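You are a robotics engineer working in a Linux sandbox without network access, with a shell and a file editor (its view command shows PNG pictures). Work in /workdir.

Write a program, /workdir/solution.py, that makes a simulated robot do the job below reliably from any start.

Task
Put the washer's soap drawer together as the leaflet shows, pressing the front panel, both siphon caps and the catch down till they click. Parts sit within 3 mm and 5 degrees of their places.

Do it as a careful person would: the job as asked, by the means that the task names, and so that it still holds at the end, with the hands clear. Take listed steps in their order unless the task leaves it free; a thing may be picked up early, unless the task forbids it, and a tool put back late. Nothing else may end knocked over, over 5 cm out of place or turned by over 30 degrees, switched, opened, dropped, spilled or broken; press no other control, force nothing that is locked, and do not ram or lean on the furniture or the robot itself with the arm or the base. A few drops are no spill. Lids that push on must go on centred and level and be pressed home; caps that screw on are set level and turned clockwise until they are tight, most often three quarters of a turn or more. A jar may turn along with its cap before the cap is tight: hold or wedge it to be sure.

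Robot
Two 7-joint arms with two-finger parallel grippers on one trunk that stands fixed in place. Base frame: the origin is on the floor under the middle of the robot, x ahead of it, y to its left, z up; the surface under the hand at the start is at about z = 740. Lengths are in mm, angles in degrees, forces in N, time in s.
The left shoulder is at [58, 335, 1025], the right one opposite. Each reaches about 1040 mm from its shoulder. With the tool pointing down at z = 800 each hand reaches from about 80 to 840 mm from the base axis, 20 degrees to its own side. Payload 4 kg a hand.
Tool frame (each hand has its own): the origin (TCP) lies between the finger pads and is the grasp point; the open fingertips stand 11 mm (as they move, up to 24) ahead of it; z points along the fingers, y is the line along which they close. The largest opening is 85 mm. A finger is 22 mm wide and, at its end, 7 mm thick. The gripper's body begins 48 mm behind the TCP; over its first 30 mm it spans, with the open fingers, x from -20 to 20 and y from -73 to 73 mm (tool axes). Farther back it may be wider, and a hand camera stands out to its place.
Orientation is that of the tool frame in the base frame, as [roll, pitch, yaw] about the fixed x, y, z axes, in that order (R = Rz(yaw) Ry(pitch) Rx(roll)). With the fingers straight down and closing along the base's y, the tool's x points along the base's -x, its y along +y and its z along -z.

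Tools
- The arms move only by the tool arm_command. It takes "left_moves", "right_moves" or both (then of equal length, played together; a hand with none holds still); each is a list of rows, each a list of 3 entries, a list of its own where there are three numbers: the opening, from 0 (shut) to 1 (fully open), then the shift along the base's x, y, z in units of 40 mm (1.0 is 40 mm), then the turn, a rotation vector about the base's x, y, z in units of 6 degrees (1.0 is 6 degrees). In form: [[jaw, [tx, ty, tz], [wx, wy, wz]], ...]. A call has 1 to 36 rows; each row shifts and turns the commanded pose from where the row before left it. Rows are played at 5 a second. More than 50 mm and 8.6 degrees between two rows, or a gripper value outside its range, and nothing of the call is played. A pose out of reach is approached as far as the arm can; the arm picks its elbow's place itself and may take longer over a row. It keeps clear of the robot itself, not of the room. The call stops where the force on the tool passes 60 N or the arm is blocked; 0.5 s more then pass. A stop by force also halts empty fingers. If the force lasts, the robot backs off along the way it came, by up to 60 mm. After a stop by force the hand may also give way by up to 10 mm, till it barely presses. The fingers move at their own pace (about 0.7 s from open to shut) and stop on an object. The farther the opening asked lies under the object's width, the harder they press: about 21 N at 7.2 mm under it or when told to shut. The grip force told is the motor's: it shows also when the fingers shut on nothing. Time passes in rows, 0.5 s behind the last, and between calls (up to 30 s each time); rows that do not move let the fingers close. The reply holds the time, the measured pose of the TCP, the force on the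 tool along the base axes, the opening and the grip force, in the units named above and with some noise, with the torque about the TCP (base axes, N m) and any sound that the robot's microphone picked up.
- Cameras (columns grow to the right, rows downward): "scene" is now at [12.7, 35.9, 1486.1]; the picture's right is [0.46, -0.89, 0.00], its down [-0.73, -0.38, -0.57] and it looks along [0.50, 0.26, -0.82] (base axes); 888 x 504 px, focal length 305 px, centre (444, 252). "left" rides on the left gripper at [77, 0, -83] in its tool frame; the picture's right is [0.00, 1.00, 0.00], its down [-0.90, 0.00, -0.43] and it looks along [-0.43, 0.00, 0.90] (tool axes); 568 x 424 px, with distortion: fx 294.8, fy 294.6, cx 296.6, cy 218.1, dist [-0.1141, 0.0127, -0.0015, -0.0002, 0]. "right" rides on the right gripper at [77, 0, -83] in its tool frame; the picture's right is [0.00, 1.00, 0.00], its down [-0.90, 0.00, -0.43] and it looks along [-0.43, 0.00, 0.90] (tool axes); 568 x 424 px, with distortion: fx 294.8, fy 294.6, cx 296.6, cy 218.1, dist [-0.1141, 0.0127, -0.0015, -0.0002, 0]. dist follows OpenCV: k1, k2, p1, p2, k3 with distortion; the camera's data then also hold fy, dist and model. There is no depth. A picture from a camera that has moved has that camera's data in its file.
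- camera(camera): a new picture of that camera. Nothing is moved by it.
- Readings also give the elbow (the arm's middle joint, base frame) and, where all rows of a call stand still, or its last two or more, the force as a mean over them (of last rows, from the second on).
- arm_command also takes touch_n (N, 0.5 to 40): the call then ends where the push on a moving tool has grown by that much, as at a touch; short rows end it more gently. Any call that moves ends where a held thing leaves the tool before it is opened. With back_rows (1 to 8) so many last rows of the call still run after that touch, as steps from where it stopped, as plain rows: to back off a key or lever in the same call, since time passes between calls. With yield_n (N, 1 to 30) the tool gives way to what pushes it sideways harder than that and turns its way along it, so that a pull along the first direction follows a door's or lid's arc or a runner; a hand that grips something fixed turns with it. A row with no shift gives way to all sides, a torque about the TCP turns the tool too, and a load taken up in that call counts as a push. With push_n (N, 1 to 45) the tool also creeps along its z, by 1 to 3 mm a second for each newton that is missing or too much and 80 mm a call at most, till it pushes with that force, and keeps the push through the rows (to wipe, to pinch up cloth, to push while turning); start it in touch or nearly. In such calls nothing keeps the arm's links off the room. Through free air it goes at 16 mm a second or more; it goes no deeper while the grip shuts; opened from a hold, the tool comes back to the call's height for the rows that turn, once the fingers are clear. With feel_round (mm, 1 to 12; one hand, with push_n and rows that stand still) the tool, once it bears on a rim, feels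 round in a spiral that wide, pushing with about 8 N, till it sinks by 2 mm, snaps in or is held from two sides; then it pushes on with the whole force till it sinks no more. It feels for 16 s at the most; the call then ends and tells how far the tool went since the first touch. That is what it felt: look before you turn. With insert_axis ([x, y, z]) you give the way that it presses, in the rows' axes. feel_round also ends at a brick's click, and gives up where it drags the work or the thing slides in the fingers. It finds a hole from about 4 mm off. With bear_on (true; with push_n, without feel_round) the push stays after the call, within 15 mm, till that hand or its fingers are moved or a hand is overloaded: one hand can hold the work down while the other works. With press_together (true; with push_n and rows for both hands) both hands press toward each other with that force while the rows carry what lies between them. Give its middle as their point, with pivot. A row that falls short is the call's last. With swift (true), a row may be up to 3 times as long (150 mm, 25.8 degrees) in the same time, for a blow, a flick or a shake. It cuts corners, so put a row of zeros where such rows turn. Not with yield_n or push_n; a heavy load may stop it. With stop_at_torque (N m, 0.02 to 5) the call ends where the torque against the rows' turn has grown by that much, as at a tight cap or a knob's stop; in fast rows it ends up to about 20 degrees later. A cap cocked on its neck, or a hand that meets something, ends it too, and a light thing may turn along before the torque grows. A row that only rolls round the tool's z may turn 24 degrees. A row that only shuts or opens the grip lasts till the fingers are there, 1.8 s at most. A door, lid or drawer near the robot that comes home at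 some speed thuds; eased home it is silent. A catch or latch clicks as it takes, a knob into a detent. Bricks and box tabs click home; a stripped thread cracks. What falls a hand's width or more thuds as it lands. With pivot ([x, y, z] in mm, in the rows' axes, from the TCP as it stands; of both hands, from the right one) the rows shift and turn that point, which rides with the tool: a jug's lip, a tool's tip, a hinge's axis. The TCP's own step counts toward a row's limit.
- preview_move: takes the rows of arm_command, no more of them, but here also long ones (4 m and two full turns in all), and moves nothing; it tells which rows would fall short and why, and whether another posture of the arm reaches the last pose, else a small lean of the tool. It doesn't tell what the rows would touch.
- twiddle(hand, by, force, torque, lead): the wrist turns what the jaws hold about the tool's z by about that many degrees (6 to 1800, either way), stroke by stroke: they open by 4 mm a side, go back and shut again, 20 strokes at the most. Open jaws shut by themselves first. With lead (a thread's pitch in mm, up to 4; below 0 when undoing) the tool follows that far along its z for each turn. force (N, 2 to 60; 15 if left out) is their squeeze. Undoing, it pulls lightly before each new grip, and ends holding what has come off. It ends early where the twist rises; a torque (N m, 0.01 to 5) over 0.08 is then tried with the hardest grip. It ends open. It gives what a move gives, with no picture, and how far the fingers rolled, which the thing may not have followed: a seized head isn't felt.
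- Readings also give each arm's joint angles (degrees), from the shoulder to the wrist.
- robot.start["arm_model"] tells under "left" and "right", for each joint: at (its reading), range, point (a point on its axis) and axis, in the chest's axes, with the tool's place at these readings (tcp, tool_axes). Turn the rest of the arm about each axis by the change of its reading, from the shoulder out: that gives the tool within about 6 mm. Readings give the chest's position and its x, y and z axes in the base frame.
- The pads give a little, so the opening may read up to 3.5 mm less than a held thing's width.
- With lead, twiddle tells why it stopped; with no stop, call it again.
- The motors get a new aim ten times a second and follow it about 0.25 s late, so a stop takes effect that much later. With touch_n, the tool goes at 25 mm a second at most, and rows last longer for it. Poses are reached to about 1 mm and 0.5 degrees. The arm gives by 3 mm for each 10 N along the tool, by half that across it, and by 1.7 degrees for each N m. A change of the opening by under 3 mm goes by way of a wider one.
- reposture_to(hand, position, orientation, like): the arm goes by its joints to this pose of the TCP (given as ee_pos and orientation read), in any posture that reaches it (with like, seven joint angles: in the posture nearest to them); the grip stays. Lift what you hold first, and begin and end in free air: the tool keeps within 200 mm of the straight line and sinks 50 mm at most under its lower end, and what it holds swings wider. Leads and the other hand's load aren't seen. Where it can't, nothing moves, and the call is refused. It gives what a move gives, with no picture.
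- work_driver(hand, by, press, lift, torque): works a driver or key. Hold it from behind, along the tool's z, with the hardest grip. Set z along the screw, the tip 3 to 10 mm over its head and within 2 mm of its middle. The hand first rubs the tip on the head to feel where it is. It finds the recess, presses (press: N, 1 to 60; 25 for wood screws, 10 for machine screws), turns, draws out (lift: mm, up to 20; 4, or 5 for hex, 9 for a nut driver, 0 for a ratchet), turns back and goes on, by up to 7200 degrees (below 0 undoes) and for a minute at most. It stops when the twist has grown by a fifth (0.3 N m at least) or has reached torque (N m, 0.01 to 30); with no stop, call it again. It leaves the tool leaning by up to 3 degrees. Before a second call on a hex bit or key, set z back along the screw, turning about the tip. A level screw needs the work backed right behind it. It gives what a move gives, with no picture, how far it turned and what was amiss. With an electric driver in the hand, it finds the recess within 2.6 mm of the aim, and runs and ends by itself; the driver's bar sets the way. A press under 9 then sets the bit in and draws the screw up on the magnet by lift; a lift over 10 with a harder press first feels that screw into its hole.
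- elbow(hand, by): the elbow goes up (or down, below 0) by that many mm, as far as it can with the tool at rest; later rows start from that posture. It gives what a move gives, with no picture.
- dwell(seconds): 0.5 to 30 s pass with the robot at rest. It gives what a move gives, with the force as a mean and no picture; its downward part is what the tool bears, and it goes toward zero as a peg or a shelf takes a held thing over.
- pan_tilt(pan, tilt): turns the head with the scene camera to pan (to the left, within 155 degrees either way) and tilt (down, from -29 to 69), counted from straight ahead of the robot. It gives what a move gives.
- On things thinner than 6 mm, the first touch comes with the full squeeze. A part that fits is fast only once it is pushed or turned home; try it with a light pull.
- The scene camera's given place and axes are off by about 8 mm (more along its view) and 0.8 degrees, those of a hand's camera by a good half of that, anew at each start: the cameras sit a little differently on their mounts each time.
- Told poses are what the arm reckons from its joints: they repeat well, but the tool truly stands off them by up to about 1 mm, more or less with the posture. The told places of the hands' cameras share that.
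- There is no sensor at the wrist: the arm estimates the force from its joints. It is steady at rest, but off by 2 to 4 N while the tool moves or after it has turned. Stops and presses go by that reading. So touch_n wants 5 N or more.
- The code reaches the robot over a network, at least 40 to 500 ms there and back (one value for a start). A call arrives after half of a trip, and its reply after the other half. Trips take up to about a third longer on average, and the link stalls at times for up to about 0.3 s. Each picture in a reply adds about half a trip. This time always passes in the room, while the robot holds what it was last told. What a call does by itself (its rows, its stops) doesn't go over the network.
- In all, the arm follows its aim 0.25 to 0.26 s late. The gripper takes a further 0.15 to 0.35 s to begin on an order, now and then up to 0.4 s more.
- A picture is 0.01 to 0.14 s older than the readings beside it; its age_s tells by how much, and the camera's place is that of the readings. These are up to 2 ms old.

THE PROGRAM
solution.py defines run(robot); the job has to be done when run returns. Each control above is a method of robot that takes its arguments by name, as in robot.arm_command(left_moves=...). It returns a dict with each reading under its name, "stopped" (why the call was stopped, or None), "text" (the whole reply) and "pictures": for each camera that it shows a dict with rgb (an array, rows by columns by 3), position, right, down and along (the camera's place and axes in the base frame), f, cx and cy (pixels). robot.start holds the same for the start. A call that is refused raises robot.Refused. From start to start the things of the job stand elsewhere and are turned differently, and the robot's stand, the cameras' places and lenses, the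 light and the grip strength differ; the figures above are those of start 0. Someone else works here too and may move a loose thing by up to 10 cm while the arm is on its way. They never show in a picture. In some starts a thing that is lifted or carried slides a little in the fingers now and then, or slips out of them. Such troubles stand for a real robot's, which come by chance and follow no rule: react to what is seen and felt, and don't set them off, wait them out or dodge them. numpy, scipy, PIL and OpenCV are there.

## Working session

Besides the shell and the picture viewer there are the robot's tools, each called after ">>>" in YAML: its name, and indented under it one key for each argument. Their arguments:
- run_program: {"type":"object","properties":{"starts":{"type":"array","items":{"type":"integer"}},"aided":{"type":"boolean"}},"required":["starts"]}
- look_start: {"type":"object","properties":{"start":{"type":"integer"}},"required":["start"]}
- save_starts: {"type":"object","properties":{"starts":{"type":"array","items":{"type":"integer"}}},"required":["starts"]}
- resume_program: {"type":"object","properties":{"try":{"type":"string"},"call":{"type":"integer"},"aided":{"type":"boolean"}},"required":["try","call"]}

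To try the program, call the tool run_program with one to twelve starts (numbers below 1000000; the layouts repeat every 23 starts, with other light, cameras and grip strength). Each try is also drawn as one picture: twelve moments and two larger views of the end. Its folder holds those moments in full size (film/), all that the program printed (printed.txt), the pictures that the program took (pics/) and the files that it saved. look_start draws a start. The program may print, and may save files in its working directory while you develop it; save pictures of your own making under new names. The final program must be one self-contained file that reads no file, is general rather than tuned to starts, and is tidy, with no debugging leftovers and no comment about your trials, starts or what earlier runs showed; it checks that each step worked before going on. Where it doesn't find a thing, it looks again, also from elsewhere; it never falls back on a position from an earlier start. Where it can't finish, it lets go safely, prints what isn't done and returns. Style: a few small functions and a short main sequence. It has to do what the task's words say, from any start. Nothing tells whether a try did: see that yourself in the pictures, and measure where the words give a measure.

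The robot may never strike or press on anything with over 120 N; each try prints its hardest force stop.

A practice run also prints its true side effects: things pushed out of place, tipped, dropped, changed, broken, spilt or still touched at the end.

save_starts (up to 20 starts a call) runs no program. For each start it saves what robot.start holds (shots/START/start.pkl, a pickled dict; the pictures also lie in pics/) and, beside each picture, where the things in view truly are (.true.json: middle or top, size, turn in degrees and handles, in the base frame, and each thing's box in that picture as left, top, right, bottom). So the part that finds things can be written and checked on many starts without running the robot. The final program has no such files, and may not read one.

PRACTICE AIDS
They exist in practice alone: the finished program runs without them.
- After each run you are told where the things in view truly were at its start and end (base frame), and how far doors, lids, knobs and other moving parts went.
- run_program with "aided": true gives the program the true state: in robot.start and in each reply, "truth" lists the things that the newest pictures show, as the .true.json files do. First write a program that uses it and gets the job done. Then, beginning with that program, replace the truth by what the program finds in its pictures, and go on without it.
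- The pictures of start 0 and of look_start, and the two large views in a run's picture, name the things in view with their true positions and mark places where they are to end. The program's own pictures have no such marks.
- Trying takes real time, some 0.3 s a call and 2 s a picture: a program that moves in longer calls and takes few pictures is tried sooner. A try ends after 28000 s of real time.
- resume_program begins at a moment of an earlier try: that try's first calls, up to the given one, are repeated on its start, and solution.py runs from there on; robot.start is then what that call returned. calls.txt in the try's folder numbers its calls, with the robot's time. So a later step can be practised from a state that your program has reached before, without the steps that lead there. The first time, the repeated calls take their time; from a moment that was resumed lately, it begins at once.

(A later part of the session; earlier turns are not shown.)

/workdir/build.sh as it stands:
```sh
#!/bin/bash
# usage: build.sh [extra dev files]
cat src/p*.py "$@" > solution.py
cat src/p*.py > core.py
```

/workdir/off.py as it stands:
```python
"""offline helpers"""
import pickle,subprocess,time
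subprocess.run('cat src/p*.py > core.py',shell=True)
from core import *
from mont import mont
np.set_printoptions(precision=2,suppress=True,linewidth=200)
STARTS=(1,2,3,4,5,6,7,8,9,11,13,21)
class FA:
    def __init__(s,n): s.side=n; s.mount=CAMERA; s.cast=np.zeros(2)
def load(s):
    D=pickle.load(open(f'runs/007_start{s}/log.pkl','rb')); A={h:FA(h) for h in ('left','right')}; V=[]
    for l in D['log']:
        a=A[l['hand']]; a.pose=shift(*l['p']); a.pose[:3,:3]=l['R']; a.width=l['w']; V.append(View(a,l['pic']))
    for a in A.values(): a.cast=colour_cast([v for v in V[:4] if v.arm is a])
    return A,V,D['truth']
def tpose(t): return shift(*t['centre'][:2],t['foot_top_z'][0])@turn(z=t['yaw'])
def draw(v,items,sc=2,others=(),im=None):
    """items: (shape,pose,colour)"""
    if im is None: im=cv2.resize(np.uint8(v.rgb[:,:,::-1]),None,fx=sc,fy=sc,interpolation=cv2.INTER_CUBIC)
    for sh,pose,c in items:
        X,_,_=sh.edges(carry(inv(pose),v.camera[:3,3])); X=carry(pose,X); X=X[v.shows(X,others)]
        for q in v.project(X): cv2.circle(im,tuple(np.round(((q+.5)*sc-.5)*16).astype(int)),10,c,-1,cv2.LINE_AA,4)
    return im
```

```bash
cd /workdir && grep -E "INJECTED|  q |reach|TROUBLE|off |pressed" runs/040_start5/log.txt | cut -c1-200; ./build.sh; cp -r src src_v4; cp solution.py final_v4.py; grep -n -i -E "dev|debug|trial|start [0-9]|open\(|pickle|truth" solution.py; python -c "import solution"; cat chk.py
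```

```text
  85.5 INJECTED flip right [41.2, 26.0, 41.7, 75.6, 162.9, -84.4, -10.8] True
 119.2 INJECTED flip left [40.4, 26.1, 40.7, 75.3, 163.1, -84.8, -10.9] True
 133.5   q [[-16.0, 18.3, -38.1, 80.4, 11.2, 85.1, 148.2], [-42.9, 13.6, -16.7, 96.6, 3.9, 70.3, 130.4]]
 133.5   q [[-16.0, 18.3, -38.1, 80.4, 11.2, 85.1, 148.2], [-42.9, 13.6, -16.7, 96.6, 3.9, 70.3, 130.4]]
 133.5   q [[-16.0, 18.3, -38.1, 80.4, 11.2, 85.1, 148.2], [-42.9, 13.6, -16.7, 96.6, 3.9, 70.3, 130.4]]
 133.5   q [[-16.0, 18.3, -38.1, 80.4, 11.2, 85.1, 148.2], [-42.9, 13.6, -16.7, 96.6, 3.9, 70.3, 130.4]]
 133.5   q [[-16.0, 18.3, -38.1, 80.4, 11.2, 85.1, 148.2], [-42.9, 13.6, -16.7, 96.6, 3.9, 70.3, 130.4]]
 133.5   q [[-16.0, 18.3, -38.1, 80.4, 11.2, 85.1, 148.2], [-42.9, 13.6, -16.7, 96.6, 3.9, 70.3, 130.4]]
 133.5   q [[-16.0, 18.3, -38.1, 80.4, 11.2, 85.1, 148.2], [-42.9, 13.6, -16.7, 96.6, 3.9, 70.3, 130.4]]
 133.5   q [[-16.0, 18.3, -38.1, 80.4, 11.2, 85.1, 148.2], [-42.9, 13.6, -16.7, 96.6, 3.9, 70.3, 130.4]]
 133.5   q [[-16.0, 18.3, -38.1, 80.4, 11.2, 85.1, 148.2], [-42.9, 13.6, -16.7, 96.6, 3.9, 70.3, 130.4]]
 147.3   q [[4.7, 50.6, 3.1, 72.7, -1.7, 64.4, 6.3], [-42.9, 13.6, -16.7, 96.6, 3.9, 70.3, 130.4]]
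 176.8   pressed release catch True
"""stdin: one line a start: start; body x y z yaw; blue grille; yellow grille; sieve; gate; comb; catch; panel [; blue cap; yellow cap]"""
import sys, numpy as np
S=[('bgr',0,-38,801),('ygr',55,50,801),('sieve',55,-48.5,796),('gate',-55,-30,779),('comb',-55,65,779),('catch',0,62,797),('panel',0,-104.7,774),('bcap',0,-38,766),('ycap',55,50,766)]
for l in sys.stdin:
    if not l.strip(): continue
    s,b,*ps=[np.array(x.split(),float) for x in l.split(';')]
    a=np.radians(b[3]); R=np.array([[np.cos(a),-np.sin(a)],[np.sin(a),np.cos(a)]]); out=[]
    for (n,x,y,z),p in zip(S,ps):
        d=np.linalg.norm(np.r_[p[:2]-b[:2]-R@[x,y],p[2]-z]); per=360 if n=='panel' else 180
        t=0 if 'cap' in n else abs((p[3]-b[3]+per/2)%per-per/2); out.append((d,t,n))
    print(int(s[0]),len(out),'parts; worst %.1f mm (%s), %.0f deg'%(max(out)[0],max(out)[2],max(o[1] for o in out)))
```

>>> run_program:
  starts: [137,138,139,140,141,142,143,144,145,146,147,148]

```text
start 137: the program ran to its end; ended at 466 s after 258 calls; force stops 0; side effects: none; picture: runs/041_start137/film.png
truly, at the start (base frame, mm): soap drawer body middle [666.0, -10.0, 771.0], turned -17.0 degrees; blue grille middle [527.0, 385.0, 753.0], turned 148.0 degrees; yellow grille middle [471.0, -168.0, 753.0], turned -143.0 degrees; tablet sieve middle [480.0, -324.0, 762.0], turned 81.0 degrees; liquid gate middle [722.0, -300.0, 781.0], turned -126.0 degrees; powder comb middle [754.0, -324.0, 781.0], turned -126.0 degrees; blue siphon cap middle [717.0, 169.0, 758.0], turned 172.0 degrees; yellow siphon cap middle [694.0, -211.0, 758.0], turned -127.0 degrees; release catch middle [474.0, 213.0, 751.0], turned -118.0 degrees; drawer front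 panel middle [686.0, 243.0, 773.0], turned 15.0 degrees; small pine holder middle [738.0, -312.0, 753.0], turned -36.0 degrees
truly, at the end (base frame, mm): soap drawer body middle [668.0, -10.0, 771.0], turned -17.0 degrees; blue grille middle [656.0, -46.0, 801.0], turned -17.0 degrees; yellow grille middle [735.0, 22.0, 801.0], turned 163.0 degrees; tablet sieve middle [706.0, -72.0, 796.0], turned -17.0 degrees; liquid gate middle [606.0, -22.0, 779.0], turned -18.0 degrees; powder comb middle [634.0, 69.0, 779.0], turned -17.0 degrees; release catch middle [686.0, 49.0, 797.0], turned -17.0 degrees; drawer front panel middle [636.0, -110.0, 774.0], turned -17.0 degrees

start 138: the program ran to its end; ended at 484 s after 271 calls; force stops 0; side effects: none; picture: runs/041_start138/film.png
truly, at the start (base frame, mm): soap drawer body middle [590.0, 91.0, 771.0], turned -82.0 degrees; blue grille middle [579.0, 496.0, 753.0], turned 147.0 degrees; yellow grille middle [602.0, -108.0, 753.0], turned 173.0 degrees; tablet sieve middle [459.0, -129.0, 762.0], turned 157.0 degrees; liquid gate middle [688.0, -98.0, 781.0], turned -59.0 degrees; powder comb middle [722.0, -77.0, 781.0], turned -59.0 degrees; blue siphon cap middle [639.0, 253.0, 758.0], turned -55.0 degrees; yellow siphon cap middle [782.0, 29.0, 758.0], turned -157.0 degrees; release catch middle [502.0, 239.0, 751.0], turned -86.0 degrees; drawer front panel middle [644.0, 319.0, 773.0], turned -174.0 degrees; small pine holder middle [705.0, -88.0, 753.0], turned 31.0 degrees
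truly, at the end (base frame, mm): soap drawer body middle [594.0, 91.0, 771.0], turned -82.0 degrees; blue grille middle [557.0, 86.0, 801.0], turned 98.0 degrees; yellow grille middle [652.0, 44.0, 801.0], turned 98.0 degrees; tablet sieve middle [555.0, 30.0, 796.0], turned 98.0 degrees; liquid gate middle [557.0, 142.0, 779.0], turned -82.0 degrees; powder comb middle [651.0, 155.0, 779.0], turned -82.0 degrees; release catch middle [656.0, 100.0, 797.0], turned -82.0 degrees; drawer front panel middle [490.0, 77.0, 774.0], turned -82.0 degrees
Looking again: the blue siphon cap is not where it was

start 139: the program ran to its end; ended at 507 s after 277 calls; force stops 0; side effects: none; picture: runs/041_start139/film.png
truly, at the start (base frame, mm): soap drawer body middle [697.0, 112.0, 771.0], turned 170.0 degrees; blue grille middle [526.0, 209.0, 753.0], turned 161.0 degrees; yellow grille middle [521.0, -55.0, 753.0], turned -30.0 degrees; tablet sieve middle [523.0, -166.0, 762.0], turned 107.0 degrees; liquid gate middle [672.0, -154.0, 781.0], turned -100.0 degrees; powder comb middle [712.0, -160.0, 781.0], turned -100.0 degrees; blue siphon cap middle [769.0, 295.0, 758.0], turned -82.0 degrees; yellow siphon cap middle [817.0, -41.0, 758.0], turned -80.0 degrees; release catch middle [633.0, 265.0, 751.0], turned 103.0 degrees; drawer front panel middle [653.0, 405.0, 773.0], turned -39.0 degrees; small pine holder middle [692.0, -157.0, 753.0], turned -10.0 degrees
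truly, at the end (base frame, mm): soap drawer body middle [695.0, 89.0, 771.0], turned 169.0 degrees; blue grille middle [703.0, 126.0, 801.0], turned -11.0 degrees; yellow grille middle [632.0, 50.0, 801.0], turned -11.0 degrees; tablet sieve middle [651.0, 147.0, 796.0], turned 169.0 degrees; liquid gate middle [756.0, 108.0, 779.0], turned -11.0 degrees; powder comb middle [737.0, 14.0, 779.0], turned -11.0 degrees; release catch middle [683.0, 28.0, 797.0], turned 169.0 degrees; drawer front panel middle [716.0, 192.0, 774.0], turned 169.0 degrees

start 140: the program ran to its end; ended at 629 s after 335 calls; force stops 0; side effects: none; picture: runs/041_start140/film.png
truly, at the start (base frame, mm): soap drawer body middle [667.0, 112.0, 771.0], turned -12.0 degrees; blue grille middle [468.0, 175.0, 753.0], turned -27.0 degrees; yellow grille middle [760.0, -310.0, 753.0], turned 93.0 degrees; tablet sieve middle [471.0, -73.0, 762.0], turned -13.0 degrees; liquid gate middle [570.0, -134.0, 781.0], turned -92.0 degrees; powder comb middle [609.0, -135.0, 781.0], turned -92.0 degrees; blue siphon cap middle [787.0, 281.0, 758.0], turned -64.0 degrees; yellow siphon cap middle [709.0, -47.0, 758.0], turned 33.0 degrees; release catch middle [449.0, 323.0, 751.0], turned -86.0 degrees; drawer front panel middle [571.0, 379.0, 773.0], turned -43.0 degrees; small pine holder middle [589.0, -135.0, 753.0], turned -2.0 degrees
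truly, at the end (base frame, mm): soap drawer body middle [670.0, 112.0, 771.0], turned -12.0 degrees; blue grille middle [662.0, 75.0, 801.0], turned 168.0 degrees; yellow grille middle [735.0, 149.0, 801.0], turned -12.0 degrees; tablet sieve middle [714.0, 54.0, 796.0], turned -12.0 degrees; liquid gate middle [610.0, 95.0, 779.0], turned -12.0 degrees; powder comb middle [630.0, 187.0, 779.0], turned 168.0 degrees; release catch middle [683.0, 173.0, 797.0], turned 168.0 degrees; drawer front panel middle [647.0, 10.0, 774.0], turned -12.0 degrees
Looking again: the yellow siphon cap is not where it was
Looking again: the yellow grille slipped out of the fingers

start 141: the program ran to its end; ended at 490 s after 272 calls; force stops 0; side effects: none; picture: runs/041_start141/film.png
truly, at the start (base frame, mm): soap drawer body middle [627.0, 33.0, 771.0], turned 96.0 degrees; blue grille middle [517.0, 193.0, 753.0], turned -83.0 degrees; yellow grille middle [445.0, -37.0, 753.0], turned 68.0 degrees; tablet sieve middle [524.0, -289.0, 762.0], turned -106.0 degrees; liquid gate middle [627.0, -221.0, 781.0], turned -102.0 degrees; powder comb middle [667.0, -229.0, 781.0], turned -102.0 degrees; blue siphon cap middle [719.0, 246.0, 758.0], turned -70.0 degrees; yellow siphon cap middle [582.0, -115.0, 758.0], turned 155.0 degrees; release catch middle [404.0, 280.0, 751.0], turned -103.0 degrees; drawer front panel middle [542.0, 368.0, 773.0], turned 27.0 degrees; small pine holder middle [647.0, -225.0, 753.0], turned -12.0 degrees
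truly, at the end (base frame, mm): soap drawer body middle [628.0, 34.0, 771.0], turned 95.0 degrees; blue grille middle [665.0, 37.0, 801.0], turned -85.0 degrees; yellow grille middle [573.0, 84.0, 801.0], turned 95.0 degrees; tablet sieve middle [671.0, 93.0, 796.0], turned -84.0 degrees; liquid gate middle [663.0, -18.0, 779.0], turned -85.0 degrees; powder comb middle [568.0, -27.0, 779.0], turned -85.0 degrees; blue siphon cap middle [666.0, 37.0, 767.0], turned -8.0 degrees; yellow siphon cap middle [573.0, 84.0, 766.0], turned 80.0 degrees; release catch middle [566.0, 28.0, 797.0], turned -85.0 degrees; drawer front panel middle [732.0, 43.0, 774.0], turned 95.0 degrees
Looking again: the yellow grille is not where it was

start 142: the program ran to its end; ended at 494 s after 253 calls; force stops 0; side effects: none; picture: runs/041_start142/film.png
truly, at the start (base frame, mm): soap drawer body middle [605.0, 168.0, 771.0], turned 180.0 degrees; blue grille middle [465.0, 111.0, 753.0], turned -4.0 degrees; yellow grille middle [713.0, -226.0, 753.0], turned 68.0 degrees; tablet sieve middle [550.0, -182.0, 762.0], turned -98.0 degrees; liquid gate middle [578.0, -75.0, 781.0], turned -115.0 degrees; powder comb middle [615.0, -92.0, 781.0], turned -115.0 degrees; blue siphon cap middle [654.0, 312.0, 758.0], turned -104.0 degrees; yellow siphon cap middle [755.0, -14.0, 758.0], turned -168.0 degrees; release catch middle [471.0, 237.0, 751.0], turned -125.0 degrees; drawer front panel middle [657.0, 409.0, 773.0], turned 3.0 degrees; small pine holder middle [596.0, -83.0, 753.0], turned -25.0 degrees
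truly, at the end (base frame, mm): soap drawer body middle [608.0, 164.0, 771.0], turned 180.0 degrees; blue grille middle [609.0, 202.0, 801.0], turned 0.0 degrees; yellow grille middle [553.0, 115.0, 801.0], turned 179.0 degrees; tablet sieve middle [553.0, 213.0, 796.0], turned 0.0 degrees; liquid gate middle [663.0, 194.0, 779.0], turned 179.0 degrees; powder comb middle [663.0, 98.0, 779.0], turned 180.0 degrees; release catch middle [608.0, 102.0, 797.0], turned 180.0 degrees; drawer front panel middle [609.0, 269.0, 774.0], turned 180.0 degrees

start 143: the program ran to its end; ended at 415 s after 251 calls; force stops 0; side effects: none; picture: runs/041_start143/film.png
truly, at the start (base frame, mm): soap drawer body middle [679.0, 108.0, 771.0], turned -91.0 degrees; blue grille middle [831.0, 289.0, 753.0], turned -177.0 degrees; yellow grille middle [503.0, 84.0, 753.0], turned 8.0 degrees; tablet sieve middle [631.0, -312.0, 762.0], turned 143.0 degrees; liquid gate middle [756.0, -173.0, 781.0], turned -105.0 degrees; powder comb middle [795.0, -184.0, 781.0], turned -105.0 degrees; blue siphon cap middle [723.0, 256.0, 758.0], turned -81.0 degrees; yellow siphon cap middle [826.0, 78.0, 758.0], turned -6.0 degrees; release catch middle [604.0, 304.0, 751.0], turned 81.0 degrees; drawer front panel middle [592.0, 381.0, 773.0], turned 10.0 degrees
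truly, at the end (base frame, mm): soap drawer body middle [685.0, 106.0, 771.0], turned -91.0 degrees; blue grille middle [647.0, 107.0, 801.0], turned 90.0 degrees; yellow grille middle [734.0, 50.0, 801.0], turned 89.0 degrees; tablet sieve middle [636.0, 52.0, 796.0], turned -91.0 degrees; liquid gate middle [655.0, 161.0, 779.0], turned -91.0 degrees; powder comb middle [751.0, 160.0, 779.0], turned -91.0 degrees; blue siphon cap middle [647.0, 107.0, 767.0], turned -19.0 degrees; yellow siphon cap middle [734.0, 51.0, 767.0], turned -106.0 degrees; release catch middle [747.0, 106.0, 797.0], turned 90.0 degrees; drawer front panel middle [580.0, 107.0, 774.0], turned -91.0 degrees

start 144: the program ran to its end; ended at 488 s after 273 calls; force stops 0; side effects: none; picture: runs/041_start144/film.png
truly, at the start (base frame, mm): soap drawer body middle [639.0, -5.0, 771.0], turned 177.0 degrees; blue grille middle [658.0, 174.0, 753.0], turned -79.0 degrees; yellow grille middle [966.0, -155.0, 753.0], turned 133.0 degrees; tablet sieve middle [650.0, -280.0, 762.0], turned 138.0 degrees; liquid gate middle [672.0, -164.0, 781.0], turned -103.0 degrees; powder comb middle [711.0, -173.0, 781.0], turned -103.0 degrees; blue siphon cap middle [705.0, 260.0, 758.0], turned -86.0 degrees; yellow siphon cap middle [769.0, -29.0, 758.0], turned -76.0 degrees; release catch middle [527.0, 222.0, 751.0], turned -66.0 degrees; drawer front panel middle [635.0, 351.0, 773.0], turned -6.0 degrees; small pine holder middle [692.0, -169.0, 753.0], turned -13.0 degrees
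truly, at the end (base frame, mm): soap drawer body middle [640.0, -10.0, 771.0], turned 177.0 degrees; blue grille middle [642.0, 27.0, 801.0], turned 177.0 degrees; yellow grille middle [583.0, -58.0, 801.0], turned 177.0 degrees; tablet sieve middle [588.0, 41.0, 796.0], turned 177.0 degrees; liquid gate middle [697.0, 17.0, 779.0], turned -3.0 degrees; powder comb middle [692.0, -78.0, 779.0], turned -3.0 degrees; yellow siphon cap middle [583.0, -57.0, 766.0], turned -88.0 degrees; release catch middle [637.0, -72.0, 797.0], turned 177.0 degrees; drawer front panel middle [646.0, 95.0, 774.0], turned 177.0 degrees
Looking again: the yellow siphon cap is not where it was

start 145: the program ran to its end; ended at 871 s after 428 calls; force stops 0; side effects: none; picture: runs/041_start145/film.png
truly, at the start (base frame, mm): soap drawer body middle [716.0, 71.0, 771.0], turned -100.0 degrees; blue grille middle [587.0, 274.0, 753.0], turned -7.0 degrees; yellow grille middle [531.0, -5.0, 753.0], turned 83.0 degrees; tablet sieve middle [529.0, 141.0, 762.0], turned 91.0 degrees; liquid gate middle [680.0, -249.0, 781.0], turned -69.0 degrees; powder comb middle [717.0, -234.0, 781.0], turned -69.0 degrees; blue siphon cap middle [719.0, 256.0, 758.0], turned -68.0 degrees; yellow siphon cap middle [662.0, -102.0, 758.0], turned 96.0 degrees; release catch middle [503.0, 247.0, 751.0], turned -65.0 degrees; drawer front panel middle [690.0, 368.0, 773.0], turned 1.0 degrees; small pine holder middle [699.0, -242.0, 753.0], turned 21.0 degrees
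truly, at the end (base frame, mm): soap drawer body middle [723.0, 72.0, 771.0], turned -101.0 degrees; blue grille middle [686.0, 79.0, 801.0], turned -101.0 degrees; yellow grille middle [762.0, 8.0, 801.0], turned 79.0 degrees; tablet sieve middle [665.0, 27.0, 796.0], turned 79.0 degrees; liquid gate middle [704.0, 132.0, 779.0], turned 80.0 degrees; powder comb middle [797.0, 114.0, 779.0], turned 79.0 degrees; release catch middle [784.0, 61.0, 797.0], turned -100.0 degrees; drawer front panel middle [620.0, 92.0, 774.0], turned -101.0 degrees
Looking again: the yellow siphon cap is not where it was
Looking again: the powder comb does not go in
Looking again: the powder comb slipped out of the fingers

start 146: the program ran to its end; ended at 972 s after 462 calls; force stops 0; side effects: none; picture: runs/041_start146/film.png
truly, at the start (base frame, mm): soap drawer body middle [707.0, 103.0, 771.0], turned 92.0 degrees; blue grille middle [509.0, 136.0, 753.0], turned 20.0 degrees; yellow grille middle [494.0, -94.0, 753.0], turned -110.0 degrees; tablet sieve middle [798.0, -184.0, 762.0], turned 141.0 degrees; liquid gate middle [618.0, -79.0, 781.0], turned -96.0 degrees; powder comb middle [657.0, -83.0, 781.0], turned -96.0 degrees; blue siphon cap middle [741.0, 250.0, 758.0], turned 29.0 degrees; yellow siphon cap middle [793.0, -35.0, 758.0], turned -79.0 degrees; release catch middle [532.0, 276.0, 751.0], turned -80.0 degrees; drawer front panel middle [554.0, 388.0, 773.0], turned 153.0 degrees; small pine holder middle [638.0, -81.0, 753.0], turned -6.0 degrees
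truly, at the end (base frame, mm): soap drawer body middle [711.0, 84.0, 771.0], turned 142.0 degrees; blue grille middle [735.0, 114.0, 801.0], turned -38.0 degrees; yellow grille middle [637.0, 79.0, 801.0], turned 142.0 degrees; tablet sieve middle [698.0, 156.0, 796.0], turned 142.0 degrees; liquid gate middle [773.0, 73.0, 779.0], turned -37.0 degrees; powder comb middle [715.0, -1.0, 779.0], turned -38.0 degrees; release catch middle [673.0, 35.0, 797.0], turned -38.0 degrees; drawer front panel middle [776.0, 167.0, 774.0], turned 142.0 degrees
Looking again: the liquid gate cannot be put in as it is held
Looking again: the tablet sieve does not go home
Looking again: the liquid gate is not seen in its place

start 147: the program ran to its end; ended at 572 s after 281 calls; force stops 0; side effects: none; picture: runs/041_start147/film.png
truly, at the start (base frame, mm): soap drawer body middle [678.0, -44.0, 771.0], turned -88.0 degrees; blue grille middle [516.0, 16.0, 753.0], turned -6.0 degrees; yellow grille middle [524.0, -282.0, 753.0], turned -126.0 degrees; tablet sieve middle [651.0, -271.0, 762.0], turned 46.0 degrees; liquid gate middle [813.0, -338.0, 781.0], turned -67.0 degrees; powder comb middle [850.0, -322.0, 781.0], turned -67.0 degrees; blue siphon cap middle [744.0, 103.0, 758.0], turned -102.0 degrees; yellow siphon cap middle [702.0, -171.0, 758.0], turned 180.0 degrees; release catch middle [628.0, 153.0, 751.0], turned 52.0 degrees; drawer front panel middle [747.0, 256.0, 773.0], turned 62.0 degrees
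truly, at the end (base frame, mm): soap drawer body middle [682.0, -45.0, 771.0], turned -88.0 degrees; blue grille middle [644.0, -47.0, 801.0], turned 92.0 degrees; yellow grille middle [734.0, -98.0, 801.0], turned -88.0 degrees; tablet sieve middle [636.0, -102.0, 796.0], turned 92.0 degrees; liquid gate middle [650.0, 9.0, 779.0], turned -88.0 degrees; powder comb middle [745.0, 12.0, 779.0], turned -88.0 degrees; blue siphon cap middle [644.0, -47.0, 766.0], turned -139.0 degrees; yellow siphon cap middle [734.0, -98.0, 766.0], turned -122.0 degrees; release catch middle [744.0, -43.0, 797.0], turned 92.0 degrees; drawer front panel middle [577.0, -49.0, 774.0], turned -88.0 degrees
Looking again: the tablet sieve slipped out of the fingers

start 148: the program ran to its end; ended at 426 s after 254 calls; force stops 0; side effects: none; picture: runs/041_start148/film.png
truly, at the start (base frame, mm): soap drawer body middle [678.0, 18.0, 771.0], turned 15.0 degrees; blue grille middle [507.0, 75.0, 753.0], turned -171.0 degrees; yellow grille middle [599.0, -380.0, 753.0], turned 79.0 degrees; tablet sieve middle [524.0, -257.0, 762.0], turned -18.0 degrees; liquid gate middle [799.0, -255.0, 781.0], turned -78.0 degrees; powder comb middle [839.0, -247.0, 781.0], turned -78.0 degrees; blue siphon cap middle [681.0, 179.0, 758.0], turned -110.0 degrees; yellow siphon cap middle [605.0, -162.0, 758.0], turned -119.0 degrees; release catch middle [544.0, 184.0, 751.0], turned -156.0 degrees; drawer front panel middle [611.0, 333.0, 773.0], turned 37.0 degrees; small pine holder middle [819.0, -251.0, 753.0], turned 12.0 degrees
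truly, at the end (base frame, mm): soap drawer body middle [680.0, 18.0, 771.0], turned 15.0 degrees; blue grille middle [690.0, -18.0, 801.0], turned 15.0 degrees; yellow grille middle [721.0, 81.0, 801.0], turned 15.0 degrees; tablet sieve middle [745.0, -14.0, 796.0], turned 15.0 degrees; liquid gate middle [634.0, -24.0, 779.0], turned 15.0 degrees; powder comb middle [611.0, 67.0, 779.0], turned 15.0 degrees; release catch middle [664.0, 78.0, 797.0], turned -165.0 degrees; drawer front panel middle [707.0, -83.0, 774.0], turned 15.0 degrees
```

```bash
cd /workdir && python chk.py <<'E'
137; 668 -10 771 -17; 656 -46 801 -17; 735 22 801 163; 706 -72 796 -17; 606 -22 779 -18; 634 69 779 -17; 686 49 797 -17; 636 -110 774 -17
138; 594 91 771 -82; 557 86 801 98; 652 44 801 98; 555 30 796 98; 557 142 779 -82; 651 155 779 -82; 656 100 797 -82; 490 77 774 -82
139; 695 89 771 169; 703 126 801 -11; 632 50 801 -11; 651 147 796 169; 756 108 779 -11; 737 14 779 -11; 683 28 797 169; 716 192 774 169
140; 670 112 771 -12; 662 75 801 168; 735 149 801 -12; 714 54 796 -12; 610 95 779 -12; 630 187 779 168; 683 173 797 168; 647 10 774 -12
141; 628 34 771 95; 665 37 801 -85; 573 84 801 95; 671 93 796 -84; 663 -18 779 -85; 568 -27 779 -85; 566 28 797 -85; 732 43 774 95; 666 37 767 0; 573 84 766 0
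142; 608 164 771 180; 609 202 801 0; 553 115 801 179; 553 213 796 0; 663 194 779 179; 663 98 779 180; 608 102 797 180; 609 269 774 180
143; 685 106 771 -91; 647 107 801 90; 734 50 801 89; 636 52 796 -91; 655 161 779 -91; 751 160 779 -91; 747 106 797 90; 580 107 774 -91; 647 107 767 0; 734 51 767 0
144; 640 -10 771 177; 642 27 801 177; 583 -58 801 177; 588 41 796 177; 697 17 779 -3; 692 -78 779 -3; 637 -72 797 177; 646 95 774 177
145; 723 72 771 -101; 686 79 801 -101; 762 8 801 79; 665 27 796 79; 704 132 779 80; 797 114 779 79; 784 61 797 -100; 620 92 774 -101
146; 711 84 771 142; 735 114 801 -38; 637 79 801 142; 698 156 796 142; 773 73 779 -37; 715 -1 779 -38; 673 35 797 -38; 776 167 774 142
147; 682 -45 771 -88; 644 -47 801 92; 734 -98 801 -88; 636 -102 796 92; 650 9 779 -88; 745 12 779 -88; 744 -43 797 92; 577 -49 774 -88; 644 -47 766 0; 734 -98 766 0
148; 680 18 771 15; 690 -18 801 15; 721 81 801 15; 745 -14 796 15; 634 -24 779 15; 611 67 779 15; 664 78 797 -165; 707 -83 774 15
E
ls runs/041_start146 runs/041_start146/pics | head -20; head -5 runs/041_start146/calls.txt | cut -c1-300
```

```text
137 7 parts; worst 1.4 mm (panel), 1 deg
138 7 parts; worst 1.4 mm (sieve), 0 deg
139 7 parts; worst 1.3 mm (gate), 0 deg
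140 7 parts; worst 1.3 mm (panel), 0 deg
141 9 parts; worst 1.1 mm (bcap), 1 deg
142 7 parts; worst 1.0 mm (panel), 1 deg
143 9 parts; worst 1.3 mm (ycap), 1 deg
144 7 parts; worst 1.1 mm (ygr), 0 deg
145 7 parts; worst 0.8 mm (catch), 1 deg
146 7 parts; worst 0.8 mm (gate), 1 deg
147 9 parts; worst 0.7 mm (bgr), 0 deg
148 7 parts; worst 1.4 mm (gate), 0 deg
runs/041_start146:
calls.txt
film
film.png
pics
printed.txt
solution.py

runs/041_start146/pics:
000_left.json
000_left.png
000_right.json
000_right.png
000_scene.json
000_scene.png
007_left.json
007_left.png
010_left.json
010_left.png
012_right.json
1 2.2 s reposture_to
2 4.2 s reposture_to
3 5.2 s arm_command
4 6.1 s arm_command
5 7.5 s arm_command
```

View /workdir/runs/041_start146/film.png

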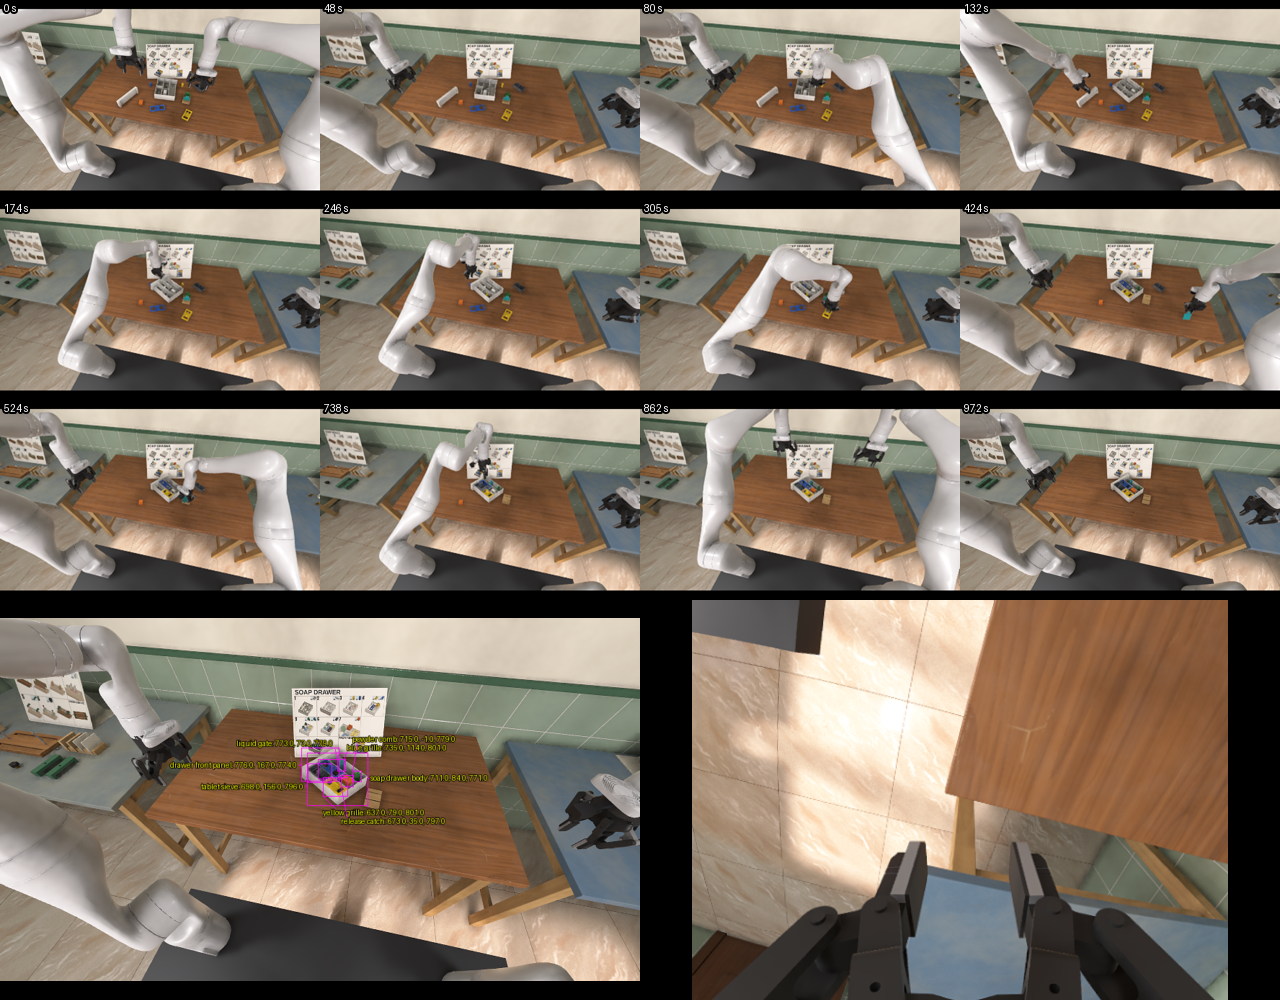

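```bash
cd /workdir && ./build.sh dev.py
```

```text
(no output)
```

>>> run_program:
  starts: [145,146]

```text
start 145: the program ran to its end; ended at 1626 s after 632 calls; force stops 0; side effects: none; picture: runs/042_start145/film.png
truly, at the start (base frame, mm): soap drawer body middle [716.0, 71.0, 771.0], turned -100.0 degrees; blue grille middle [587.0, 274.0, 753.0], turned -7.0 degrees; yellow grille middle [531.0, -5.0, 753.0], turned 83.0 degrees; tablet sieve middle [529.0, 141.0, 762.0], turned 91.0 degrees; liquid gate middle [680.0, -249.0, 781.0], turned -69.0 degrees; powder comb middle [717.0, -234.0, 781.0], turned -69.0 degrees; blue siphon cap middle [719.0, 256.0, 758.0], turned -68.0 degrees; yellow siphon cap middle [662.0, -102.0, 758.0], turned 96.0 degrees; release catch middle [503.0, 247.0, 751.0], turned -65.0 degrees; drawer front panel middle [690.0, 368.0, 773.0], turned 1.0 degrees; small pine holder middle [699.0, -242.0, 753.0], turned 21.0 degrees
truly, at the end (base frame, mm): soap drawer body middle [719.0, 71.0, 771.0], turned -100.0 degrees; blue grille middle [682.0, 77.0, 801.0], turned 80.0 degrees; yellow grille middle [759.0, 8.0, 801.0], turned 80.0 degrees; tablet sieve middle [529.0, 141.0, 762.0], turned 91.0 degrees; liquid gate middle [729.0, -60.0, 742.0], turned 140.0 degrees; powder comb middle [793.0, 113.0, 779.0], turned 80.0 degrees; blue siphon cap middle [682.0, 78.0, 766.0], turned 178.0 degrees; yellow siphon cap middle [759.0, 8.0, 766.0], turned -161.0 degrees; release catch middle [503.0, 247.0, 751.0], turned -65.0 degrees; drawer front panel middle [616.0, 89.0, 774.0], turned -100.0 degrees
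Looking again: the powder comb is not seen in its place
Looking again: the liquid gate cannot be put in as it is held
Looking again: the liquid gate is not where it was
Looking again: the liquid gate is not where it was
Looking again: the liquid gate is not where it was
Looking again: the liquid gate is not where it was
Looking again: the liquid gate is not where it was
Looking again: the liquid gate is not where it was
Looking again: the liquid gate slipped out of the fingers
Looking again: the fingers missed the liquid gate
Stopped because the fingers missed the liquid gate. Not done: liquid gate, tablet sieve, release catch.

start 146: the program ran to its end; ended at 551 s after 278 calls; force stops 0; side effects: none; picture: runs/042_start146/film.png
truly, at the start (base frame, mm): soap drawer body middle [707.0, 103.0, 771.0], turned 92.0 degrees; blue grille middle [509.0, 136.0, 753.0], turned 20.0 degrees; yellow grille middle [494.0, -94.0, 753.0], turned -110.0 degrees; tablet sieve middle [798.0, -184.0, 762.0], turned 141.0 degrees; liquid gate middle [618.0, -79.0, 781.0], turned -96.0 degrees; powder comb middle [657.0, -83.0, 781.0], turned -96.0 degrees; blue siphon cap middle [741.0, 250.0, 758.0], turned 29.0 degrees; yellow siphon cap middle [793.0, -35.0, 758.0], turned -79.0 degrees; release catch middle [532.0, 276.0, 751.0], turned -80.0 degrees; drawer front panel middle [554.0, 388.0, 773.0], turned 153.0 degrees; small pine holder middle [638.0, -81.0, 753.0], turned -6.0 degrees
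truly, at the end (base frame, mm): soap drawer body middle [703.0, 79.0, 771.0], turned 143.0 degrees; blue grille middle [725.0, 109.0, 801.0], turned 143.0 degrees; yellow grille middle [628.0, 72.0, 801.0], turned 143.0 degrees; tablet sieve middle [688.0, 150.0, 796.0], turned 143.0 degrees; liquid gate middle [764.0, 70.0, 779.0], turned -37.0 degrees; powder comb middle [708.0, -6.0, 779.0], turned -37.0 degrees; release catch middle [665.0, 29.0, 797.0], turned -37.0 degrees; drawer front panel middle [766.0, 163.0, 774.0], turned 143.0 degrees
```

```bash
cd /workdir && awk '$1>290' runs/042_start145/log.txt | grep -vE "joints|fit drawer|leaflet|find (tablet|release|body)" | cut -c1-175 | head -90; cat vw.py | head -40
```

```text
 290.4    fit blue grille v [51] [ 0.1 -0.1 -0.2 -0.3 -1.  -0.3] 0.63
 290.4    fit blue grille v [51] [ 0.1 -0.2 -0.   0.   0.  -0.1] 0.64
 290.4    fit blue grille v [51] [ 0.1 -0.1 -0.  -0.   0.  -0.1] 0.64
 295.6   down 0.7 F [-0.7 -0.5  6.3] w 5.9
 300.1    fit blue grille v [52] [-0.  -0.4 -0.  -0.1  0.1  0.2] 0.71
 300.1 PLAN powder comb pick right w4 cost 79 tilts 56 56 seat cpu 1
 312.9    fit powder comb v [53] [-0.1  0.   2.4 -0.3  1.1  0. ] 0.98
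 316.9    fit powder comb v [54] [ 0.4 -0.1 -0.4  0.2 -0.1 -0. ] 0.66
 320.5    fit powder comb v [55] [0. 0. 0. 0. 0. 0.] 0.00
 320.5    fit powder comb v [55] [0. 0. 0. 0. 0. 0.] 0.00
 320.5    fit powder comb v [55] [0. 0. 0. 0. 0. 0.] 0.00
 320.5   held 4.0 [ 0.   0.5 -0.5  0.4  0.1  0.8]
 320.5 PLAN powder comb held right w0 cost 34 tilts 56 56 seat cpu 0
 331.0    fit powder comb v [56] [-0.  0.  0. -0.  0. -0.] 0.00
 331.0    fit powder comb v [56] [-0.  0.  0. -0.  0. -0.] 0.00
 331.0    fit powder comb v [56] [-0.  0.  0. -0.  0. -0.] 0.00
 333.9    fit powder comb v [57] [ 0.  0. -0.  0.  0. -0.] 0.00
 333.9    fit powder comb v [57] [ 0.  0. -0.  0.  0. -0.] 0.00
 333.9    fit powder comb v [57] [ 0.  0. -0.  0.  0. -0.] 0.00
 335.5    fit powder comb v [58] [ 0.  0. -0. -0.  0.  0.] 0.00
 335.5    fit powder comb v [58] [ 0.  0. -0. -0.  0.  0.] 0.00
 335.5    fit powder comb v [58] [ 0.  0. -0. -0.  0.  0.] 0.00
 337.0    fit powder comb v [59] [-0. -0.  0.  0.  0.  0.] 0.00
 337.0    fit powder comb v [59] [-0. -0.  0.  0.  0.  0.] 0.00
 337.0    fit powder comb v [59] [-0. -0.  0.  0.  0.  0.] 0.00
 347.7   down -0.1 F [-1.7 -0.8  5.3] w 4.0
 352.4    fit powder comb v [60] [-0.2  0.3  1.1 -0.5  6.  -0. ] 0.98
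 352.4 TROUBLE in check_seats the powder comb is not seen in its place
 368.8 find liquid gate [ 679.4 -249.5  746.   111.2    0. ] 0.92 (1.5, 0.2) [61, 62, 63, 64] cpu 1
 368.8 FALLEN powder comb [793. 114. 780.   0.] 0.37 L v61-64 cpu 15 None
 405.4 FALLEN powder comb [793. 115. 780.   0.] 0.52 L v65-67 cpu 11 None
 405.4 FINISHED ENTERED powder comb
 405.4 PLAN liquid gate pick right w26 cost 30 tilts 24 24 seat cpu 0
 425.2    fit liquid gate v [68] [-0.7  1.2  0.8 -0.8 -0.4 -0. ] 0.67
 429.2    fit liquid gate v [69] [-1.5  0.5 -0.1 -0.2 -1.   0. ] 0.50
 432.8    fit liquid gate v [70] [-0.1  0.1  0.2 -0.1 -0.  -0. ] 0.42
 432.8    fit liquid gate v [70] [-0.1  4.7  0.1  0.1 -0.  -0.1] 0.79
 432.8    fit liquid gate v [70] [-0.  0.  0. -0.  0.  0.] 0.79
 432.8   held 26.0 [-3.7  1.5 -0.6 -2.1 -3.6 -0.4]
 432.8 NO PLAN liquid gate
 440.9    fit liquid gate v [71] [ 0.1 -2.2 -0.2  0.   0.   0.1] 1.00
 440.9    fit liquid gate v [71] [ 0.  -0.  -0.1 -0.2  0.   0.2] 1.00
 440.9    fit liquid gate v [71] [ 0.   0.  -0.1 -0.4  0.   0.6] 1.00
 445.4    fit liquid gate v [72] [ 0.1 -2.2 -0.1  0.   0.   0.1] 0.86
 445.4    fit liquid gate v [72] [ 0.  -0.  -0.  -0.1  0.   0.2] 0.87
 445.4    fit liquid gate v [72] [ 0.   0.  -0.1 -0.4  0.   0.5] 0.87
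 453.4 SET DOWN [ 562.4 -364.4  741.3  146.8   20.3]
 453.4 TROUBLE in advance the liquid gate cannot be put in as it is held
 468.5 FALLEN liquid gate [ 575. -340.  742.   90.] 0.96 F v73-76 cpu 5 None
 497.1 FALLEN liquid gate [ 576. -340.  743.   90.] 0.74 P v77-79 cpu 8 None
 497.1 PLAN liquid gate pick right w50 cost 135 tilts 4 2 [741.2 -66.5 767.8 -80.   90. ] cpu 1
 512.9    fit liquid gate v [80] [-1.1  2.3  0.1 -0.3 -0.2  0.8] 0.98
 520.9    > right stopped in row 7 (right hand): TOUCH |  F [-0.5 -0.4  0.8]
 522.0    fit liquid gate v [81] [ 1.2  0.8  0.   0.3  0.3 -0.9] 0.98
 532.0    off right [ 0.6  0.3  0.2  0.9 -2.   3.3] [ 535.   53. -147.]
 532.0    fit liquid gate v [82] [ 0.  -0.1 -1.1 -0.   1.9 -0.2] 0.97
 532.0    fit liquid gate v [82] [ 0.   0.  -0.1  0.   0.1 -0. ] 0.94
 532.0    fit liquid gate v [82] [-0.   0.  -0.1  0.   0.1 -0.1] 0.94
 532.0   held 50.8 [-0.6  1.3  0.7 -1.2 -0.6 -0.8]
 532.0 PLAN liquid gate held right w47 cost 116 tilts 5 3 [741.2 -66.5 767.8 -80.   90. ] cpu 1
 538.8    fit liquid gate v [83] [ 0.  -0.2 -1.1 -0.1  1.7 -0.1] 0.93
 538.8    fit liquid gate v [83] [-0.  -0.  -0.1  0.   0.1 -0. ] 0.96
 538.8    fit liquid gate v [83] [-0.1 -0.  -0.2  0.   0.1 -0. ] 0.97
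 542.1    fit liquid gate v [84] [ 0.  -0.3 -1.1 -0.3  1.7  0.2] 0.93
 542.1    fit liquid gate v [84] [-0.  -0.  -0.1 -0.   0.   0. ] 0.97
 542.1    fit liquid gate v [84] [-0.  -0.  -0.2 -0.   0.1  0. ] 0.97
 551.2 SET DOWN [741.2 -66.5 767.8 -80.   90. ]
 551.2 PLAN liquid gate pick left w26 cost 47 tilts 50 40 seat cpu 1
 561.7    fit liquid gate v [85] [ 0.  -0.  -1.3  2.5 -6.9  0. ] 0.07
 561.7 TROUBLE in pick_up the liquid gate is not where it was
 597.9 FALLEN liquid gate [710. -71. 742.  90.] 0.88 F v86-93 cpu 23 None
 643.4 FALLEN liquid gate [710. -70. 743.  90.] 0.96 F v94-96 cpu 7 None
 643.4 PLAN liquid gate pick right w70 cost 144 tilts 0 0 [741.2 -66.5 767.8 -80.   90. ] cpu 1
 656.3    fit liquid gate v [97] [-0.  -0.  -0.  -0.2  0.4 -0. ] 1.00
 664.8    > right stopped in row 8 (right hand): TOUCH |  F [-0.9 -0.9 -0.9]
 665.9    fit liquid gate v [98] [-0.  -0.  -0.6  0.3  0.4 -0. ] 0.96
 677.4    off right [ 0.   0.  -0.   0.2  1.   5.9] [ 707.   78. -109.]
 677.4    fit liquid gate v [99] [-0.1 -0.2 -0.6 -0.5  0.2  0.8] 0.98
 677.4    fit liquid gate v [99] [-0.1 -0.3 -0.1 -0.2 -0.1  0.3] 0.97
 677.4    fit liquid gate v [99] [-0.1 -0.3 -0.1 -0.2 -0.1  0.3] 0.97
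 677.4   held 70.1 [-0.2 -0.1 -0.1 -0.1 -1.1  0.2]
 677.4 PLAN liquid gate held right w66 cost 115 tilts 0 0 [741.2 -66.5 767.8 -80.   90. ] cpu 1
 680.6    fit liquid gate v [100] [ 0.1  0.  -0.3 -0.5  0.2  0.8] 0.99
 680.6    fit liquid gate v [100] [ 0.1 -0.2  0.  -0.2 -0.   0.3] 0.99
 680.6    fit liquid gate v [100] [ 0.1 -0.2 -0.  -0.2 -0.   0.3] 0.99
 684.0    fit liquid gate v [101] [-0.  -0.1 -0.6 -0.4  0.2  0.8] 1.00
 684.0    fit liquid gate v [101] [-0.  -0.2 -0.  -0.2 -0.   0.3] 1.00
 684.0    fit liquid gate v [101] [-0.  -0.2 -0.  -0.2 -0.   0.3] 1.00
 692.6 SET DOWN [741.2 -66.5 767.8 -80.   90. ]
 692.6 PLAN liquid gate pick left w26 cost 47 tilts 50 40 seat cpu 1
"""usage: vw.py RUNDIR scale cols crop(x0,y0,x1,y1|-) n..."""
from off import *
import sys,glob
class R: start=pickle.load(open('shots/0/start.pkl','rb'))
SC=Scene(R); TH={t.name:t for t in SC.parts+[SC.body,SC.holder,SC.leaflet]}
import copy
def rundir(r): return glob.glob(f'runs/*{r}*')[0] if not r.startswith('runs') else r
def getview(r,n,cache={}):
    r=rundir(r)
    if r not in cache: cache[r]=pickle.load(open(r+'/views.pkl','rb'))
    d=cache[r][n]; v=View.__new__(View); a=FA(d['side']); a.mount=d['fits'][-1]['mount'] if d['fits'] else d['mount']; a.cast=d['cast']
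    v.arm=a; v.tool=d['tool']; v.width=d['width']; v.lens=d['lens']; v.distortion=d['dist']; v.n=n
    v.rgb=cv2.imread(r+'/v%03d.png'%n)[:,:,::-1].astype(np.float32); v.size=np.array(v.rgb.shape[1::-1]); v.fits=d['fits']
    return v
def oth(f):
    o=[]
    for n,p in f['others']: t=copy.copy(TH[n]); t.pose=p; o.append(t)
    return o
if __name__=='__main__':
    r=sys.argv[1]; sc=float(sys.argv[2]); ims=[]
    for n in sys.argv[5:]:
        v=getview(r,int(n.rstrip('r'))); im=draw(v,[],sc)
        if not n.endswith('r'):
            for f in {f['name']:f for f in v.fits}.values(): im=draw(v,[(TH[f['name']].shape,f['pose'],(255,0,255) if 'body' in f['name'] else (0,0,255))],sc,oth(f),im)
        if sys.argv[4]!='-': x0,y0,x1,y1=(int(float(k)*sc) for k in sys.argv[4].split(',')); im=im[y0:y1,x0:x1].copy()
        cv2.putText(im,n,(4,16),0,.6,(0,255,0),2); ims.append(im)
    mont(ims,int(sys.argv[3]),'v/a.png')
```

```bash
cd /workdir && awk '$1>692' runs/042_start145/log.txt | grep -E "PLAN|TROUBLE|FALLEN|SET DOWN|SLIP" | cut -c1-135 | head -70; grep -E "PLAN.*pick" runs/042_start145/log.txt | head -7; python vw.py 042_start145 0.75 3 - 70 71 83 84 85 86r
```

```text
 692.6 SET DOWN [741.2 -66.5 767.8 -80.   90. ]
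 692.6 PLAN liquid gate pick left w26 cost 47 tilts 50 40 seat cpu 1
 704.5 TROUBLE in pick_up the liquid gate is not where it was
 740.7 FALLEN liquid gate [711. -74. 741.  90.] 0.85 F v103-110 cpu 19 None
 781.0 FALLEN liquid gate [711. -73. 743.  90.] 0.98 F v111-113 cpu 7 None
 781.0 PLAN liquid gate pick right w70 cost 144 tilts 0 0 [741.2 -66.5 767.8 -80.   90. ] cpu 1
 814.1 PLAN liquid gate held right w66 cost 115 tilts 0 0 [741.2 -66.5 767.8 -80.   90. ] cpu 1
 829.4 SET DOWN [741.2 -66.5 767.8 -80.   90. ]
 829.4 PLAN liquid gate pick left w26 cost 47 tilts 50 40 seat cpu 1
 841.7 TROUBLE in pick_up the liquid gate is not where it was
 878.0 FALLEN liquid gate [710. -73. 742.  90.] 0.88 F v120-127 cpu 18 None
 916.6 FALLEN liquid gate [710. -73. 742.  90.] 0.97 F v128-130 cpu 7 None
 916.6 PLAN liquid gate pick right w70 cost 144 tilts 0 0 [741.2 -66.5 767.8 -80.   90. ] cpu 1
 950.5 PLAN liquid gate held right w66 cost 115 tilts 0 0 [741.2 -66.5 767.8 -80.   90. ] cpu 1
 966.1 SET DOWN [741.2 -66.5 767.8 -80.   90. ]
 966.1 PLAN liquid gate pick left w26 cost 47 tilts 50 40 seat cpu 1
 978.0 TROUBLE in pick_up the liquid gate is not where it was
1014.2 FALLEN liquid gate [710. -73. 742.  90.] 0.84 F v137-144 cpu 18 None
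1052.5 FALLEN liquid gate [710. -73. 742.  90.] 0.96 F v145-147 cpu 7 None
1052.5 PLAN liquid gate pick right w70 cost 144 tilts 0 0 [741.2 -66.5 767.8 -80.   90. ] cpu 1
1086.7 PLAN liquid gate held right w66 cost 115 tilts 0 0 [741.2 -66.5 767.8 -80.   90. ] cpu 1
1102.5 SET DOWN [741.2 -66.5 767.8 -80.   90. ]
1102.5 PLAN liquid gate pick left w26 cost 47 tilts 50 40 seat cpu 1
1114.6 TROUBLE in pick_up the liquid gate is not where it was
1150.8 FALLEN liquid gate [710. -75. 742.  90.] 0.88 F v154-161 cpu 18 None
1190.6 FALLEN liquid gate [710. -74. 743.  90.] 0.96 F v162-164 cpu 10 None
1190.6 PLAN liquid gate pick right w70 cost 144 tilts 0 0 [741.2 -66.5 767.8 -80.   90. ] cpu 1
1226.0 PLAN liquid gate held right w66 cost 115 tilts 0 0 [741.2 -66.5 767.8 -80.   90. ] cpu 1
1241.5 SET DOWN [741.2 -66.5 767.8 -80.   90. ]
1241.5 PLAN liquid gate pick left w26 cost 47 tilts 50 40 seat cpu 1
1253.6 TROUBLE in pick_up the liquid gate is not where it was
1289.8 FALLEN liquid gate [710. -74. 742.  90.] 0.90 F v171-178 cpu 17 None
1329.5 FALLEN liquid gate [710. -73. 743.  90.] 0.96 F v179-181 cpu 11 None
1329.5 PLAN liquid gate pick right w70 cost 144 tilts 0 0 [741.2 -66.5 767.8 -80.   90. ] cpu 2
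1367.5 SLIP right [710.8 -73.1 787.2] from [711.5 -72.  765.6] to [711.5 -72.  791.9] w 22.9
1367.5 TROUBLE in pick_up the liquid gate slipped out of the fingers
1410.4 FALLEN liquid gate [721. -72. 742.  90.] 0.90 F v184-191 cpu 22 None
1455.7 FALLEN liquid gate [721. -71. 742.  90.] 0.95 F v192-194 cpu 9 None
1455.7 PLAN liquid gate pick left w26 cost 148 tilts 50 40 seat cpu 1
1494.9 TROUBLE in pick_up the fingers missed the liquid gate
1535.6 FALLEN liquid gate [726. -66. 742.  90.] 0.90 F v197-204 cpu 21 None
1579.4 FALLEN liquid gate [726. -66. 743.  88.] 0.87 P v205-207 cpu 9 None
1579.4 PLAN liquid gate pick right w26 cost 154 tilts 48 40 seat cpu 1
1615.0 TROUBLE in pick_up the fingers missed the liquid gate
  63.0 PLAN front panel pick left w21 cost 2 tilts 0 0 seat cpu 0
 123.4 PLAN yellow siphon cap pick right w21 cost 28 tilts 24 24 seat cpu 0
 178.4 PLAN blue siphon cap pick left w21 cost 5 tilts 0 0 seat cpu 0
 234.2 PLAN yellow grille pick left w6 cost 19 tilts 16 16 seat cpu 0
 266.7 PLAN blue grille pick left w6 cost 3 tilts 0 0 seat cpu 0
 300.1 PLAN powder comb pick right w4 cost 79 tilts 56 56 seat cpu 1
 405.4 PLAN liquid gate pick right w26 cost 30 tilts 24 24 seat cpu 0
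```

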